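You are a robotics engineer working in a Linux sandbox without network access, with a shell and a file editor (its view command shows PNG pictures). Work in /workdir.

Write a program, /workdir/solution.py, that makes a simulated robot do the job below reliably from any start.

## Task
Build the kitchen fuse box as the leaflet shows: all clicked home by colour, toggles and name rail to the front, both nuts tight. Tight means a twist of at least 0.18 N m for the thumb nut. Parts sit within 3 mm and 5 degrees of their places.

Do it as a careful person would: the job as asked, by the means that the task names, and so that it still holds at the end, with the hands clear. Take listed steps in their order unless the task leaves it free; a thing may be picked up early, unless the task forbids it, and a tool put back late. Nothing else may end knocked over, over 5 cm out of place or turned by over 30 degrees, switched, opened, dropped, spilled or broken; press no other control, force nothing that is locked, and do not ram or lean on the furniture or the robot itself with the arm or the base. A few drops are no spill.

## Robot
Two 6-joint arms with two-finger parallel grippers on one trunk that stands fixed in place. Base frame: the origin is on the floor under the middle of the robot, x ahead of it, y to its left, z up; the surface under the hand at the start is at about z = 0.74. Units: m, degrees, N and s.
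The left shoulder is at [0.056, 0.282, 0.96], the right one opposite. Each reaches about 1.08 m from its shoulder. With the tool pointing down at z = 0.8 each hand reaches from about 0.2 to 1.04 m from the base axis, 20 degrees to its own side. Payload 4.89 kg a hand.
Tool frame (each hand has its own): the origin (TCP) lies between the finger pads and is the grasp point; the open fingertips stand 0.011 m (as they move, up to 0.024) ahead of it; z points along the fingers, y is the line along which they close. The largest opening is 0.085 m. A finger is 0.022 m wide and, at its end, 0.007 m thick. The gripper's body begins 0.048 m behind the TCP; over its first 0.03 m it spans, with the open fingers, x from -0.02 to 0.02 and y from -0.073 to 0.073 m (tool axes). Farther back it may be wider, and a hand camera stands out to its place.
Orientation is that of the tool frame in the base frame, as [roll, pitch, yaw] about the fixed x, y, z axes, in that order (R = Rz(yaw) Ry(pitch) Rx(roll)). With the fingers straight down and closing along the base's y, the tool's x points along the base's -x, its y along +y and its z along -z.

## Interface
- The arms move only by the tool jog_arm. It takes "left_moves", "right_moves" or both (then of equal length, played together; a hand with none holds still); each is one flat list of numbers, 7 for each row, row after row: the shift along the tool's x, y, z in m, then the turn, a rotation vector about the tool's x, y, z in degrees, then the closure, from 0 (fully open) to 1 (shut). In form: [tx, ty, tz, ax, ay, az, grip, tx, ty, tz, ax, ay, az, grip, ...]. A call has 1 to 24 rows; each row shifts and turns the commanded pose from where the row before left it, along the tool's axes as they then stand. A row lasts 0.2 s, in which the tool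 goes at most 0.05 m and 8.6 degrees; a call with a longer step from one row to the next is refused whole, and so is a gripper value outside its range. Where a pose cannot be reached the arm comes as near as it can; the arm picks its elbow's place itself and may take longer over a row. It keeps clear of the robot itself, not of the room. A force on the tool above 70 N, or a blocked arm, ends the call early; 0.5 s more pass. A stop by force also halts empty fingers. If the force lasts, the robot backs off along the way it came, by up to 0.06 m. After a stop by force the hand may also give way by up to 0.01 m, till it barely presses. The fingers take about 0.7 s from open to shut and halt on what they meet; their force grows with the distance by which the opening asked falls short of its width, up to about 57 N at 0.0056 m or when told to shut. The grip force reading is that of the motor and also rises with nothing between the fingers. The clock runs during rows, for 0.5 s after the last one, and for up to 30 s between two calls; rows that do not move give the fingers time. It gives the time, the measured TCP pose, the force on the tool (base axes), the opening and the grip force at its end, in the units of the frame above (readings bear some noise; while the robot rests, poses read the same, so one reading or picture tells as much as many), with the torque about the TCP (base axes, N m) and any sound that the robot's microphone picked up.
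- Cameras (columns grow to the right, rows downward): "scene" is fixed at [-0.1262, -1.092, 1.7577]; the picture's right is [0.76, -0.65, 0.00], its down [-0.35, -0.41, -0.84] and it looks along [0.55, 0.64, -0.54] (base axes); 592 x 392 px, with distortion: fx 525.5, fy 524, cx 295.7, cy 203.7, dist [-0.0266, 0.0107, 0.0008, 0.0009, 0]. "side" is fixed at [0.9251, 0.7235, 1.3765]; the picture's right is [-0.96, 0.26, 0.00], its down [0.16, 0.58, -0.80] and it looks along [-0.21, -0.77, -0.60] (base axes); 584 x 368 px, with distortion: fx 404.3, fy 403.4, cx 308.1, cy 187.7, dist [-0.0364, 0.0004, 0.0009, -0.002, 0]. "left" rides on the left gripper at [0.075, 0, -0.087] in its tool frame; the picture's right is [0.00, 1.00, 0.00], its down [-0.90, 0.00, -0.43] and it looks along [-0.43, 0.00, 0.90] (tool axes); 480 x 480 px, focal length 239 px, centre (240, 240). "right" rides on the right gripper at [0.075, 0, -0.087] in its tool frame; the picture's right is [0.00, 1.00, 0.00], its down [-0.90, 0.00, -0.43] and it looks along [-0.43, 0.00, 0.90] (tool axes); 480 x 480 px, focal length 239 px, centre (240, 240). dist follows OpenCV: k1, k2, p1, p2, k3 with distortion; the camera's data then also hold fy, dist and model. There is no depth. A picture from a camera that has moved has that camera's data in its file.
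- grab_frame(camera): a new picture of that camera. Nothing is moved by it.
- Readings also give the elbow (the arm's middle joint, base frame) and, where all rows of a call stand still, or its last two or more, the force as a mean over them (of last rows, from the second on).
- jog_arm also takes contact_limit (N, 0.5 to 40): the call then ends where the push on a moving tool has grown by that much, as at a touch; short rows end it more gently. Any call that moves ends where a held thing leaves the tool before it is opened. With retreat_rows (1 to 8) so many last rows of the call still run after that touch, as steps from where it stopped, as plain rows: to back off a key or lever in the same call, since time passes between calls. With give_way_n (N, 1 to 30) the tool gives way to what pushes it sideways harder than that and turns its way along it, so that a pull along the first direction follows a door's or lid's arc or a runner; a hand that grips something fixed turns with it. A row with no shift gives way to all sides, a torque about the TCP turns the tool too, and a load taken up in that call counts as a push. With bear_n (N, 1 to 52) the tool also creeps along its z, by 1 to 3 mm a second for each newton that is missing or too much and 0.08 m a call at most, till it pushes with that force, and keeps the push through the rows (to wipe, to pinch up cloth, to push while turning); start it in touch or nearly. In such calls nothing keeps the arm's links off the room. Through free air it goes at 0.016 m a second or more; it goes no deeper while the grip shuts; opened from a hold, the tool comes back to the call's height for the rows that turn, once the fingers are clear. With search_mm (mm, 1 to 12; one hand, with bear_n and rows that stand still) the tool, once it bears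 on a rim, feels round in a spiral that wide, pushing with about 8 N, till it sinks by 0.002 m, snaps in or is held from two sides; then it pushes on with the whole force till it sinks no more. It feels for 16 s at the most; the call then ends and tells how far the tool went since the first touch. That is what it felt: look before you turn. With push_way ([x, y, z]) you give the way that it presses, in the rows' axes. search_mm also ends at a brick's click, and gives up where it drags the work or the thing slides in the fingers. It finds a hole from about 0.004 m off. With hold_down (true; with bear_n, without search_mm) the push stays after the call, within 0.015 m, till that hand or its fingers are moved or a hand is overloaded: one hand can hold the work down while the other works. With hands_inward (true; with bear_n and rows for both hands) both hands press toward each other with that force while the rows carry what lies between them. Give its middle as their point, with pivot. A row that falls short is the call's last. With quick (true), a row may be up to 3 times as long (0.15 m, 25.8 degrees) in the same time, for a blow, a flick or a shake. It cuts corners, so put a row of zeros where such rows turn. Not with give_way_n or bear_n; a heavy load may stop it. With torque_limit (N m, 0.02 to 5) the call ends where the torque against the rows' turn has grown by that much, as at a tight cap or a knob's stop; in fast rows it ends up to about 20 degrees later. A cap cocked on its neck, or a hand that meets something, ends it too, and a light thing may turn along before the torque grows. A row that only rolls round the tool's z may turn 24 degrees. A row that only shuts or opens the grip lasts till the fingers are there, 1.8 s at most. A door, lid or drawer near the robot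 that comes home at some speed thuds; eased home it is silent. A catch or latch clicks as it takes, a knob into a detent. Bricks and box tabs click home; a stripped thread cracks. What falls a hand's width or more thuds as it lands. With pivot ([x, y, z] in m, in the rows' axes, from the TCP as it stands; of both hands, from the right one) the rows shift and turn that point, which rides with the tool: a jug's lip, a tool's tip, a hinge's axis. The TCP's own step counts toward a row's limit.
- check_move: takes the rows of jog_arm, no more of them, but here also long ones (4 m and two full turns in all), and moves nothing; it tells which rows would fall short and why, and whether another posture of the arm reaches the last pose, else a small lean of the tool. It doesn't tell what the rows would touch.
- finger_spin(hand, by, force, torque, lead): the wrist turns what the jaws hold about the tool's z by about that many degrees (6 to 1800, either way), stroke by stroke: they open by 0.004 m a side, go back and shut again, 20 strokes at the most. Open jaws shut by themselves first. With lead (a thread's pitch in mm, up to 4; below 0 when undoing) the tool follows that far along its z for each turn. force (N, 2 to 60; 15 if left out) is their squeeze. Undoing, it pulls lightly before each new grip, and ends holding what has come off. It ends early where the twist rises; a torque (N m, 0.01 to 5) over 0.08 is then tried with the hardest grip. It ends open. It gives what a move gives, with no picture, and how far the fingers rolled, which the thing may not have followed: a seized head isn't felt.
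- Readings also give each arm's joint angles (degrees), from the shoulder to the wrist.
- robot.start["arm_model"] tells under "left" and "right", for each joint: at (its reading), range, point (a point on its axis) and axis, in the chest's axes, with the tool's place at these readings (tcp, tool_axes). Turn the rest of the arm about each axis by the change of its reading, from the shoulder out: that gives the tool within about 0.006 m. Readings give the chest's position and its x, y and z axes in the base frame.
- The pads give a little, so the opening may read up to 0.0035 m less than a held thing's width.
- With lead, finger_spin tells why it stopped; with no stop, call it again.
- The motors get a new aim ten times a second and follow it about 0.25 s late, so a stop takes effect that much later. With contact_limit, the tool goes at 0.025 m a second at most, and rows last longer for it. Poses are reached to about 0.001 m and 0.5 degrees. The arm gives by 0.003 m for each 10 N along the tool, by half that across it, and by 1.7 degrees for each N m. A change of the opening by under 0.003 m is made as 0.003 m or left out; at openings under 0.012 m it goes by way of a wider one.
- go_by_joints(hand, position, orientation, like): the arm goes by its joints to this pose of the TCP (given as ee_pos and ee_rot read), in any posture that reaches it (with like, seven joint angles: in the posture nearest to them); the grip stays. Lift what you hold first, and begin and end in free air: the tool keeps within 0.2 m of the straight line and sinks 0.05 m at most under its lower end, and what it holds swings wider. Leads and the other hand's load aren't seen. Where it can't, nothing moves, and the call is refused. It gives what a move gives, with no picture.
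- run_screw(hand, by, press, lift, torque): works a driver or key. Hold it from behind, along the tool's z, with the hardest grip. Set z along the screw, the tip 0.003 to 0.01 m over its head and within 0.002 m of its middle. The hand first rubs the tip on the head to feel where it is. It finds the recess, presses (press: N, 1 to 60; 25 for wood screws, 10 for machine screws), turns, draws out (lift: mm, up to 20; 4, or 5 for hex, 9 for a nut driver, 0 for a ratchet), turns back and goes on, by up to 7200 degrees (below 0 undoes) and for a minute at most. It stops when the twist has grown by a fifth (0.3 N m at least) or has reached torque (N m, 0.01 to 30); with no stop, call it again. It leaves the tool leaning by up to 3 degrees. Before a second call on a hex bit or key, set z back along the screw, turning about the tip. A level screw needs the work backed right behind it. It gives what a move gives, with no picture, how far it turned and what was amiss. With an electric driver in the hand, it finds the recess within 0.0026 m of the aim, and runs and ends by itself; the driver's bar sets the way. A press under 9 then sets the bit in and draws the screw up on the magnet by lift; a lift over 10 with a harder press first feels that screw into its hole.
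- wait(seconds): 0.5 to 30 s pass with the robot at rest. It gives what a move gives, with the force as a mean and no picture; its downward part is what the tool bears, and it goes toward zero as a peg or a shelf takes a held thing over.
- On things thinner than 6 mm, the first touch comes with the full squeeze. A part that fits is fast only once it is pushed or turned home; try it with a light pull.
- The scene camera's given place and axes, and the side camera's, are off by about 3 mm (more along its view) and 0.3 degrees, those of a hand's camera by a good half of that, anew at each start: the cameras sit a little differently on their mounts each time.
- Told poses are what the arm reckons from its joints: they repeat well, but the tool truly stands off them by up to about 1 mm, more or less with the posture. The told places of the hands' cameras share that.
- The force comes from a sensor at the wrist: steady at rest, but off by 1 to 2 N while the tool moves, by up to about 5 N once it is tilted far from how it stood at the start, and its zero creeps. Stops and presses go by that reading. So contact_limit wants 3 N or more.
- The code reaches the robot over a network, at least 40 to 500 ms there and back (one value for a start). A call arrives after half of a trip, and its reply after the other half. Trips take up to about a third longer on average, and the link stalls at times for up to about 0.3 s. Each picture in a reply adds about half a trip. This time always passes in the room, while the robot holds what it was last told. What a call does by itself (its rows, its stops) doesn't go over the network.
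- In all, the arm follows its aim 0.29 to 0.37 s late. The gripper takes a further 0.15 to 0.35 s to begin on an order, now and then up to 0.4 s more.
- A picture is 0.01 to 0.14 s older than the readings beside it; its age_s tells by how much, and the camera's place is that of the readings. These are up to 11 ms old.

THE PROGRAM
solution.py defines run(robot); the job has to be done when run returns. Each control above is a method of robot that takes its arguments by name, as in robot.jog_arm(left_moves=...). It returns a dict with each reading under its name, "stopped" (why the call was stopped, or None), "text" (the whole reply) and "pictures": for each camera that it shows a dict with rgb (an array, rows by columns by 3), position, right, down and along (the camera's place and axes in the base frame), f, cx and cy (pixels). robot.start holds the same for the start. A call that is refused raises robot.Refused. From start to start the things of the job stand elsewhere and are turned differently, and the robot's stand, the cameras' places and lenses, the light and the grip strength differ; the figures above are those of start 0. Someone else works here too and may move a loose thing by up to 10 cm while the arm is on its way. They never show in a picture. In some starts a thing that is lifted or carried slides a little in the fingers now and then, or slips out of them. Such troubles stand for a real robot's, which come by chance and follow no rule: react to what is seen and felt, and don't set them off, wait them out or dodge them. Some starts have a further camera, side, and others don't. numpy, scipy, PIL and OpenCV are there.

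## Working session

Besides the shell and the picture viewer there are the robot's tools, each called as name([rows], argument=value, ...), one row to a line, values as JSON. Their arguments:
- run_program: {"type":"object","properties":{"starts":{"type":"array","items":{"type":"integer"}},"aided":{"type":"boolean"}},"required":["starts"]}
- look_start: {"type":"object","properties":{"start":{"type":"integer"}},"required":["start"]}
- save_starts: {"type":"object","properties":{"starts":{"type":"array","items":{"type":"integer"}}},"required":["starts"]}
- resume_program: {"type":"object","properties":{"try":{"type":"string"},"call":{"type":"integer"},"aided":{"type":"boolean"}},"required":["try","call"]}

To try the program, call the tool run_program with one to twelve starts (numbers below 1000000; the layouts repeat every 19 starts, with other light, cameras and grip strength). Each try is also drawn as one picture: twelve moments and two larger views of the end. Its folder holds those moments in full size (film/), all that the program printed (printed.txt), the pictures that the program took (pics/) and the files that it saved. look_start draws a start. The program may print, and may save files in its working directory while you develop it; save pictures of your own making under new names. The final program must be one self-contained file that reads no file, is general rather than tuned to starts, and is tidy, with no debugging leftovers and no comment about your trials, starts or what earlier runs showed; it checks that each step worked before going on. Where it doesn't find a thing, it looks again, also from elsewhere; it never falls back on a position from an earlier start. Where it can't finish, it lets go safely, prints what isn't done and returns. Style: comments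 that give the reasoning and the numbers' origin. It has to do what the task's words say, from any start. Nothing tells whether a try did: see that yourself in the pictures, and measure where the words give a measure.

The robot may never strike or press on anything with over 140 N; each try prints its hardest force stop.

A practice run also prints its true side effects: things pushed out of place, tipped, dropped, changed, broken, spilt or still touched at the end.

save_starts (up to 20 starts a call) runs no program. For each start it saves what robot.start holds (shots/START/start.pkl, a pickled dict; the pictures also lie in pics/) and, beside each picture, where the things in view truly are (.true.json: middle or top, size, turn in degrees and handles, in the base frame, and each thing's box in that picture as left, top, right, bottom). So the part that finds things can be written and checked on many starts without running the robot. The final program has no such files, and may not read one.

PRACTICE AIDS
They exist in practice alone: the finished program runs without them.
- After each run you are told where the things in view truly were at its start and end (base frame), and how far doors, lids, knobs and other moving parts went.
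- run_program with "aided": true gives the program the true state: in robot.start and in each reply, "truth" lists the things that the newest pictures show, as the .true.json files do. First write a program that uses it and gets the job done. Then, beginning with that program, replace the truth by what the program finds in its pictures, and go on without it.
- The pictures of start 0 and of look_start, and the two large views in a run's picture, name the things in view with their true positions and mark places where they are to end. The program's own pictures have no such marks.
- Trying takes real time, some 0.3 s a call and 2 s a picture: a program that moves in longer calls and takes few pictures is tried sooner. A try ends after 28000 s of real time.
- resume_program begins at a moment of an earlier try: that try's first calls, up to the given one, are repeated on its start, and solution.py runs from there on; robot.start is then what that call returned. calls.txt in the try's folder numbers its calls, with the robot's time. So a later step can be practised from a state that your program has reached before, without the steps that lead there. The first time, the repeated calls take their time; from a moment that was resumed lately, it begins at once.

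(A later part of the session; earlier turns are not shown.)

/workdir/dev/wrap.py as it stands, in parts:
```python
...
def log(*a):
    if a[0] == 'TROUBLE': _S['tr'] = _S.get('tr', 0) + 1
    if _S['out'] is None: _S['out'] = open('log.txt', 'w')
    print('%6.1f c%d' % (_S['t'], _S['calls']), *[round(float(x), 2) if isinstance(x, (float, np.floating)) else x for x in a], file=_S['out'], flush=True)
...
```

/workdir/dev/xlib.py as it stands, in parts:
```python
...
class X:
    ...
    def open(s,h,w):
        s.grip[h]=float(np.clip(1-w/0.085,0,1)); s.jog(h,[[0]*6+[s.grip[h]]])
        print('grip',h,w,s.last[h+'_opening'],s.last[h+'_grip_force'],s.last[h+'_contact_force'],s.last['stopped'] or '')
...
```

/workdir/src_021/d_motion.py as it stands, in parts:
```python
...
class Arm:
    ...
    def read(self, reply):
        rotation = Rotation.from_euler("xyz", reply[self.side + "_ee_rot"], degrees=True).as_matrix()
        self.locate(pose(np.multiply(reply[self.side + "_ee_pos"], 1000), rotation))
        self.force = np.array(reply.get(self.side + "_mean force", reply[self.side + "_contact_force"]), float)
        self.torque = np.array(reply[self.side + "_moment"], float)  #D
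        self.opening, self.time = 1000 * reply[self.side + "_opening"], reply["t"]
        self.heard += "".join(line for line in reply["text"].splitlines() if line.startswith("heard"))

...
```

```bash
cd /workdir; cat > dev/n1.py <<'E'
import glob,re,sys,numpy as np
num=lambda s:[float(x) for x in re.findall(r'-?\d+\.?\d*',s)]
for f in sorted(sum([glob.glob('/workdir/runs/%s/log.txt'%p) for p in sys.argv[1:]],[])):
    L=open(f).read().split('STEP thumb nut')[1:]
    for blk in L:
        o=f.split('/')[3][9:]; lat=[]; n=0
        for l in blk.splitlines():
            w=l.split(None,3)
            if len(w)<4: continue
            k,v=w[2],w[3]
            if k=='held': o+=' h%.2f'%num(v)[0]
            if k=='contact': a=num(v); o+=' c%.1f'%a[2]
            if k=='searched': a=num(v); o+=' S(%.1f,%.1f)'%(np.hypot(*a[:2]),a[2])
            if k=='press': a=num(v); o+=' F%.0f'%np.hypot(*a[1:3])
            if k=='stroke': a=num(v); lat.append('%.0f%s'%(np.hypot(*a[1:3]),'!'*(a[0]<300)))
            if k=='SPIN': lat.append('sp')
            if k=='TROUBLE':
                o+=' T:'+v[4:22]
                if 'tight' in v: break
        print(o,'|',' '.join(lat))
E
python dev/n1.py '021_*' '016_*' '013_*'; sed -n '/^class Arm/,$p' src/d_motion.py | sed -n 1,125p
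```

```text
190 h0.76 h0.75 c4.6 | 3 0 1 1 1 2 sp
190 h0.47 h0.46 c10.8 S(1.7,6.0) | 2 2 2 2 1 1 sp
191 h0.64 h0.67 c8.0 | 1 1 1 1 1 1 sp
191 T:thumb nut has left h0.31 h0.37 c10.9 S(0.9,-0.5) | 1 1 1 1 1 0 sp sp sp sp
192 h0.50 h0.51 c5.2 | 3 3 2 3 4 1 sp
192 h0.57 h0.59 c5.9 | 4 3 1 3 1 2 sp
194 h0.53 h0.56 c11.0 S(1.4,5.9) | 4 3 3 3 4 3 sp
194 h0.58 h0.57 c6.4 | 2 3 3 3 0 4 sp
195 h0.54 h0.59 c5.2 | 2 1 1 1 2 2 sp
195 h0.42 h0.42 c5.8 | 1 0 0 1 1 1 sp
196 h0.49 h0.43 c5.6 | 1 1 1 5 1 2 sp
196 h0.47 h0.48 c5.7 | 1 1 1 1 1 1 sp
197 h0.70 h0.73 c9.7 | 3 5 2 4 2 2 sp
197 h0.47 h0.46 c9.2 | 3 2 4 1 3 3 sp
199 h0.54 h0.55 c9.7 | 3 3 4 1 3 2 sp
199 h0.71 h0.69 c10.4 | 1 4 1 1 1 3 sp
201 h0.67 h0.71 c9.9 | 3 3 3 2 3 3 sp
201 h0.68 h0.68 c10.3 | 4 4 4 2 4 3 sp
202 h0.74 h0.74 c5.8 | 1 4 0 3 0 1 sp
202 T:fingers have misse h0.41 h0.41 c10.7 S(1.4,5.9) | 1 1 0 0 1 1 sp
205 h0.75 h0.83 c9.8 | 3 3 3 4 1 1 sp
205 h0.51 h0.52 c10.8 S(1.1,6.5) | 1 5 1 1 0 1 sp
208 h0.37 h0.42 c6.6 | 3 2 1 1 0 1 sp
208 h0.74 h0.76 c5.7 | 0 1 1 1 1 1 sp
248 h0.68 h0.67 c9.9 S(1.7,5.2) F1 | 3 3 4 3 2 1 sp
248 h0.53 h0.52 c10.6 S(1.4,5.4) F0 | 3 3 2 1 1 1 sp
250 h0.53 h0.52 c9.6 S(1.3,5.0) F9 | 3! sp 4 4 2 3 sp
250 h0.62 h0.58 c5.3 F1 | 1 1 6 1 1 1 sp
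252 h0.74 h0.76 c5.4 F0 | 1 2 3 1 2 2 sp
252 h0.44 h0.43 c5.2 F1 | 1 0 0 1 1 1 sp
254 h0.68 h0.73 c9.7 S(1.6,5.2) F1 | 2 1 1 1 2 1 sp
254 h0.58 h0.55 c9.8 S(1.8,5.1) F1 | 5 5 1 2 2 1 sp
255 h0.64 h0.72 c9.1 S(0.8,5.6) F1 | 1 2 2 2 1 1 sp
255 h0.64 h0.65 c5.3 F1 | 4 1 1 1 1 1 sp
256 h0.54 h0.52 c9.8 S(0.9,5.2) F1 | 3 3 2 3 2 2 sp
256 h0.72 h0.73 c6.7 F2 | 1 1 3 0 4 2 sp
257 h0.68 h0.72 c5.1 F4 | 7 6 5 5 4 4 sp
257 h0.42 h0.48 c10.0 S(0.9,6.1) F1 | 3 1 1 1 2 1 sp
260 h0.52 h0.53 c5.6 F5 | 3 2 5 2 3 3 sp
260 h0.80 h0.80 c7.5 F1 | 1 1 1 1 1 0 sp
261 h0.48 h0.50 c5.6 F2 | 6 4 4 3 3 4 sp
261 h0.44 h0.43 c9.7 S(0.9,5.3) F0 | 4 3 0 0 1 2 sp
263 h0.51 h0.51 c7.3 F3 | 5 6 3 4 5 6 sp
263 h0.42 h0.40 c10.1 S(0.4,6.0) F1 | 4 1 4 1 1 1 sp
264 h0.70 h0.73 c9.4 S(0.9,4.9) F0 | 4 1 0 1 1 1 sp
264 h0.41 h0.43 c9.1 S(6.8,3.2) F15 | 2! sp 3 2 3 4 sp
265 h0.77 h0.82 c10.4 S(0.7,5.4) F1 | 3 1 1 3 1 1 sp
265 h0.55 h0.56 c10.9 S(6.8,4.9) F2 | 2 1 2 1 1 1 sp
321 h0.72 h0.73 c5.2 F1 | 4 4 3 4 4 4 sp
321 h0.74 h0.71 c5.5 F2 | 4 4 4 2 1 1 sp
322 h0.43 h0.43 c10.6 S(1.1,5.8) F1 | 2 3 4 1 4 1 sp
322 h0.73 h0.76 c5.9 F2 | 1 0 1 3 1 1 sp
323 h0.75 h0.74 c6.1 F2 | 3 3 4 3 3 3 sp
323 h0.45 h0.45 c8.7 S(0.7,5.5) F2 | 3 3 1 0 4 0 sp
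324 h0.51 h0.52 c10.9 S(1.9,5.8) F1 | 1 1 1 0 1 1 sp
324 h0.59 h0.60 c10.3 S(1.5,5.6) F1 | 4 4 0 1 1 1 sp
325 h0.46 h0.50 c6.2 F1 | 1 1 1 2 1 2 sp
325 h0.57 h0.60 c6.2 F2 | 2 2 1 0 1 1 sp
326 h0.45 h0.49 c8.9 S(0.7,6.0) F13 | 9 0 1 1 2 1 sp
326 h0.40 h0.41 c9.4 S(6.3,3.7) F17 T:nut does not get t | 13 5 6 3 3 3 sp sp sp
327 h0.55 h0.56 c9.7 S(0.8,6.0) F0 | 2 3 0 1 0 0 sp
327 h0.60 h0.55 c6.0 F2 | 1 1 1 0 1 1 sp
328 h0.74 h0.75 c10.5 S(1.5,5.5) F1 | 1 1 1 1 1 1 sp
328 h0.47 h0.47 c10.1 S(0.8,6.2) F5 | 1 3 1 1 1 1 sp
329 h0.51 h0.52 c6.4 F4 | 4 3 3 0 0 0 sp
329 h0.69 h0.66 c9.9 S(0.4,6.0) F15 T:nut does not get t | 2! sp 1! sp 1! sp
330 h0.68 h0.69 c8.2 F1 | 2 4 4 3 1 1 sp
330 h0.48 h0.48 c10.7 S(1.2,6.1) F0 | 2 4 5 1 2 3 sp
331 h0.73 h0.70 c10.5 S(1.4,5.5) F0 | 1 1 5 4 1 1 sp
331 h0.46 h0.45 c10.6 S(1.5,5.4) F0 | 3 5 3 1 3 0 sp
332 h0.53 h0.50 c11.9 S(2.0,5.9) F2 | 4 4 4 4 5 4 sp
332 h0.47 h0.46 c5.6 F1 | 1 1 2 2 2 2 sp
class Arm:
    """One arm and its latest readings. Moves start from the measured pose, so that errors do not add up."""

    def __init__(self, robot, side):
        self.robot, self.side = robot, side
        self.closure = 0.0  # as last ordered
        self.mount = CAMERA  # the camera's true place in the tool's frame
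        self.load, self.hold, self.width = None, None, 0  # the part it holds, that one's pose in the tool, its width
        self.heard = ""
        self.read(robot.start)

    def read(self, reply):
        rotation = Rotation.from_euler("xyz", reply[self.side + "_ee_rot"], degrees=True).as_matrix()
        self.locate(pose(np.multiply(reply[self.side + "_ee_pos"], 1000), rotation))
        self.force = np.array(reply.get(self.side + "_mean force", reply[self.side + "_contact_force"]), float)
        self.torque = np.array(reply[self.side + "_moment"], float)  #D
        self.opening, self.time = 1000 * reply[self.side + "_opening"], reply["t"]
        self.heard += "".join(line for line in reply["text"].splitlines() if line.startswith("heard"))

    def locate(self, tool):
        self.tool = tool
        if self.load is not None:
            self.load.frame = tool @ self.hold

    def clicked(self):
        return "snap" in self.heard or "click" in self.heard

    def points(self):
        """Points all over the hand and its load, in the tool's frame."""
        points = hand_points(round(self.opening))
        return points if self.load is None else np.vstack([points, apply(self.hold, self.load.kind.bulk.edge_points)])

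    def send(self, rows, **options):
        """Plays rows of shift, turn and closure. Returns why they ended early, or None."""
        rows = np.array(rows, float) / (1000, 1000, 1000, 1, 1, 1, 1)
        for i in range(0, len(rows), 24):
            reply = self.robot.jog_arm(**{self.side + "_moves": rows[i:i + 24].ravel().tolist()}, **options)
            self.read(reply)
            if self.load is not None and self.opening < self.width - 4:
                name, self.load = self.load.kind.name, None
                raise Changed("the %s has left the fingers" % name)
            if "out of reach" in reply["text"]:
                log('   REACH', [l for l in reply["text"].splitlines() if "reach" in l], joints_for(self.side, self.tool))  #D
                raise Trouble("the %s hand has fallen short" % self.side)
            if "blocked" in (reply["stopped"] or ""):
                raise Trouble("the %s arm has met something" % self.side)
            if reply["stopped"]:
                return reply["stopped"]
        return None

    def follow(self, path, **options):
        """Goes through poses that lie a row apart at most."""
        steps = [inverse(a) @ b for a, b in zip([self.tool] + path, path)]
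        return self.send([[*step[:3, 3], *turn_of(step), self.closure] for step in steps], **options)

    def line(self, goal, step=ROW_LENGTH, **options):
        return self.follow(between(self.tool, goal, step), **options)

    def shift(self, by, step=6, **options):
        """Moves the commanded pose, which under load runs ahead of the measured one."""
        count = int(np.linalg.norm(by) / step) + 1
        return self.send([[*(self.tool[:3, :3].T @ by / count), 0, 0, 0, self.closure]] * count, **options)

    def rest(self, **options):
        """Stands still for two rows, which gives the force as a mean."""
        return self.send([[0, 0, 0, 0, 0, 0, self.closure]] * 2, **options)

    def set_opening(self, opening):
        self.closure = float(np.clip(1 - opening / OPEN, 0, 1))
        self.send([[0, 0, 0, 0, 0, 0, self.closure]])

    def travel(self, goal, obstacles, opening=None, site=None, skittles=()):
        """Goes to a pose through free air; empty fingers take up their new opening on the way."""
        points, path = self.points(), None
        if self.load is not None:
            chart = Chart(self.side, site, obstacles, skittles, points, apply(self.hold, self.load.kind.centre))
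            path = chart.way(self.tool, goal)
            links = (posture(self.side, joints)[1] for joints in joints_for(self.side, np.array(path)))
            if (not reachable(self.side, np.array(path), 0.2).all()
                    or any(obstacles.clearance(balls[:, :3], balls[:, 3]) < 6 for balls in links)):
                path = None
            log('   carry', path and (len(path), round(max(apply(t @ self.hold, self.load.kind.bulk.corners)[:, 2].min() for t in path) - MAT)))  #D
        elif opening is not None:
            points, self.closure = np.vstack([points, hand_points(round(opening))]), 1 - opening / OPEN
        stopped = self.follow(path or route(self.side, self.tool, goal, points, obstacles))
        if stopped:
            raise Trouble("the %s hand was stopped on its way: %s" % (self.side, stopped))


def leaning(leans, headings, rolls):
    """Tool orientations: fingers down, rolled, then leant toward each heading."""
    return np.array([turn(lean * (turn(heading * Z) @ X)) @ turn(roll * Z) @ DOWN
                     for lean in leans for heading in (headings if lean else [0]) for roll in rolls])


VIEWS = leaning((0, 12, 24, 36, 48), range(0, 360, 45), range(0, 360, 30))


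def effort(arm, joints):
    """How much the arm has to move to get to these joint angles, in degrees of the slowest joint."""
    return np.abs(joints - joints_for(arm.side, arm.tool)).max(-1)


def view_of(arm, obstacles, target, distance, way=-Z):
    """A pose, with its cost, in which the camera sees a point clear of the fingers and about along a way.

    What the hand leaves free of the picture is wider than high, so its width should lie along the board.
    """
    tools = np.tile(np.eye(4), (len(VIEWS), 1, 1))
    tools[:, :3, :3] = VIEWS
    sights = VIEWS @ turn(-9 * Y) @ Z  # toward the middle of what the hand leaves free
    tools[:, :3, 3] = target - distance * sights - VIEWS @ CAMERA[:3, 3]
    joints = joints_for(arm.side, tools)
    costs = 6 * np.degrees(np.arccos(np.clip(sights @ way, -1, 1))) + 260 * np.abs(VIEWS[:, 0, 1]) + effort(arm, joints)
    costs[~reachable(arm.side, tools, 2)] = np.inf
    for i in np.argsort(costs)[:60]:
        if costs[i] < np.inf and room_at(obstacles, *posture(arm.side, joints[i]), hand_points(round(OPEN))) > 20:
            return costs[i], tools[i]
    return np.inf, None
```

```bash
cd /workdir; wc -l src/*; ls dev; cat tmp/w5_c13.txt | grep -E "BAD|MISSED" | head
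```

```text
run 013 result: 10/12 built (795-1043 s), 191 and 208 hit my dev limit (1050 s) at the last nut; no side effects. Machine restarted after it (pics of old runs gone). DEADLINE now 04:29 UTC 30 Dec
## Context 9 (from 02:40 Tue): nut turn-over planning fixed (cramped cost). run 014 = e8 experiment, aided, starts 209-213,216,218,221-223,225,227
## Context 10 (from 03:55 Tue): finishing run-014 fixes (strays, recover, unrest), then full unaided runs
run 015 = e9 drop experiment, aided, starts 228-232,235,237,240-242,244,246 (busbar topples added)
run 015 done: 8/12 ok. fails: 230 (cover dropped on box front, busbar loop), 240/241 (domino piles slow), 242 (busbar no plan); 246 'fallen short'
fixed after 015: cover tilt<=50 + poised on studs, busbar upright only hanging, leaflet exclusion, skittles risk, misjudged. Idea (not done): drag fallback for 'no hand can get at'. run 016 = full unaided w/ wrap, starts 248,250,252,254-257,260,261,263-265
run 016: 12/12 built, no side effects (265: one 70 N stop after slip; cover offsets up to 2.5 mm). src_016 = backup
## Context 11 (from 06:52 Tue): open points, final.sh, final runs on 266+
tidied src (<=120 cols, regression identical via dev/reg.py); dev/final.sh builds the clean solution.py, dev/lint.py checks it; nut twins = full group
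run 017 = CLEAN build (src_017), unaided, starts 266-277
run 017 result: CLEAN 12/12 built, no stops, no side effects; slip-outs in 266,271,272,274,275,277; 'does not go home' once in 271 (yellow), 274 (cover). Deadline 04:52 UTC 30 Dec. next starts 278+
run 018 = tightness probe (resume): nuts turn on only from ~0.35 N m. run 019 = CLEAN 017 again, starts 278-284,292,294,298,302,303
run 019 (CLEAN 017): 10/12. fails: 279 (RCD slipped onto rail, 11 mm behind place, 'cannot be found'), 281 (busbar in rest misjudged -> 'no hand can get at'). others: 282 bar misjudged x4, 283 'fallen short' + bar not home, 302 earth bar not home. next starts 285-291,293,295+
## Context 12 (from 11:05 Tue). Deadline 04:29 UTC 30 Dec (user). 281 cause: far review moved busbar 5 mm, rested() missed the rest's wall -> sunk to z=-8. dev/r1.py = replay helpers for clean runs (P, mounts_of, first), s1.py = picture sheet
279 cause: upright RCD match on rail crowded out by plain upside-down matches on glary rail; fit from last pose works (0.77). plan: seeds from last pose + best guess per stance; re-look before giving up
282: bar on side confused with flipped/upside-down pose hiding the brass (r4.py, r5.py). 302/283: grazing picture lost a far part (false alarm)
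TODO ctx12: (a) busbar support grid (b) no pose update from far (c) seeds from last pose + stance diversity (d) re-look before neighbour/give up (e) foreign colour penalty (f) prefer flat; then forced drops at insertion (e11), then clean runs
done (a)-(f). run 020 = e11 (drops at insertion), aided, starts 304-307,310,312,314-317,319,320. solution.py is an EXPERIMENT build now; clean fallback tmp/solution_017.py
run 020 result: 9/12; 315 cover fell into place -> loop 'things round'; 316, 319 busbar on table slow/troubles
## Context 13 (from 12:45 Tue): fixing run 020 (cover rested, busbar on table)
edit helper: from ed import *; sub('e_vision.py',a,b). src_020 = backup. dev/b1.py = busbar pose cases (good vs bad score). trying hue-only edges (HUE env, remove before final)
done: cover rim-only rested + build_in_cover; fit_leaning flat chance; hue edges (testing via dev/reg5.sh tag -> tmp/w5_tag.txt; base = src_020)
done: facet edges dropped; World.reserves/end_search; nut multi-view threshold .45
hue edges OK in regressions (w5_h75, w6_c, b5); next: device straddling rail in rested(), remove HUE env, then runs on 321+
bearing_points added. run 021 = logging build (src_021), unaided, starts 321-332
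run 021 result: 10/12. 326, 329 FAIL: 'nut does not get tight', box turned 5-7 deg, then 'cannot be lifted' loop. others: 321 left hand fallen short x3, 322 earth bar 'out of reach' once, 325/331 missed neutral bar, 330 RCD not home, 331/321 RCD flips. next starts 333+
   141 src/a_geom.py
   181 src/b_parts.py
   154 src/c_arm.py
   294 src/d_motion.py
   537 src/e_vision.py
   196 src/f_plan.py
   307 src/g_world.py
   499 src/h_job.py
  2309 total
b.sh
b1.py
b2.py
b3.py
b4.py
b5.py
b6.py
box.json
cams.pkl
cmp5.py
data.py
dimfit.py
dims.json
e1.py
e10_tight.py
e11.py
e2.py
e3.py
e4.py
e5.py
e6.py
e7.py
e8.py
e9.py
e_tmp.py
ed.py
final.sh
fit1.py
fitdim.py
fuzz.sh
kin0.py
lg.sh
lint.py
log0.py
m.py
mock.py
mont.py
mount.npy
moved.py
n1.py
ov.py
p1.py
p2.py
p3.py
p4.py
p5.py
p6.py
p7.py
pp.sh
q1.py
q2.py
q3.py
r1.py
r10.py
r2.py
r3.py
r4.py
r5.py
r6.py
r7.py
r8.py
r9.py
rect.py
reg.py
reg5.sh
s1.py
t1.py
tidy1.py
toy.py
v1.py
v10.py
v11.py
v12.py
v13.py
v2.py
v3.py
v4.py
v5.py
v6.py
v7.py
v8.py
v9.py
w1.py
w2.py
w3.py
w4.py
w5.py
w6.py
wrap.py
xlib.py
z1.py
z2.py
z3.py
z4.py
30 240 16  grey breaker(90) MISSED   62s
34 241 21  blue breaker(70) 0.60 d1 a0 L; grey breaker(90) MISSED red breaker(66) 0.55 d1 a1 L;   179s
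46 246 30  earth bar(90) 0.87 d6 a90 BAD;   6s
79 312 58  blue breaker(7) MISSED   110s
89 316 67  busbar(132) 0.65 d3 a8 L BAD;   76s
103 320 53  thumb nut(90) MISSED   19s
```

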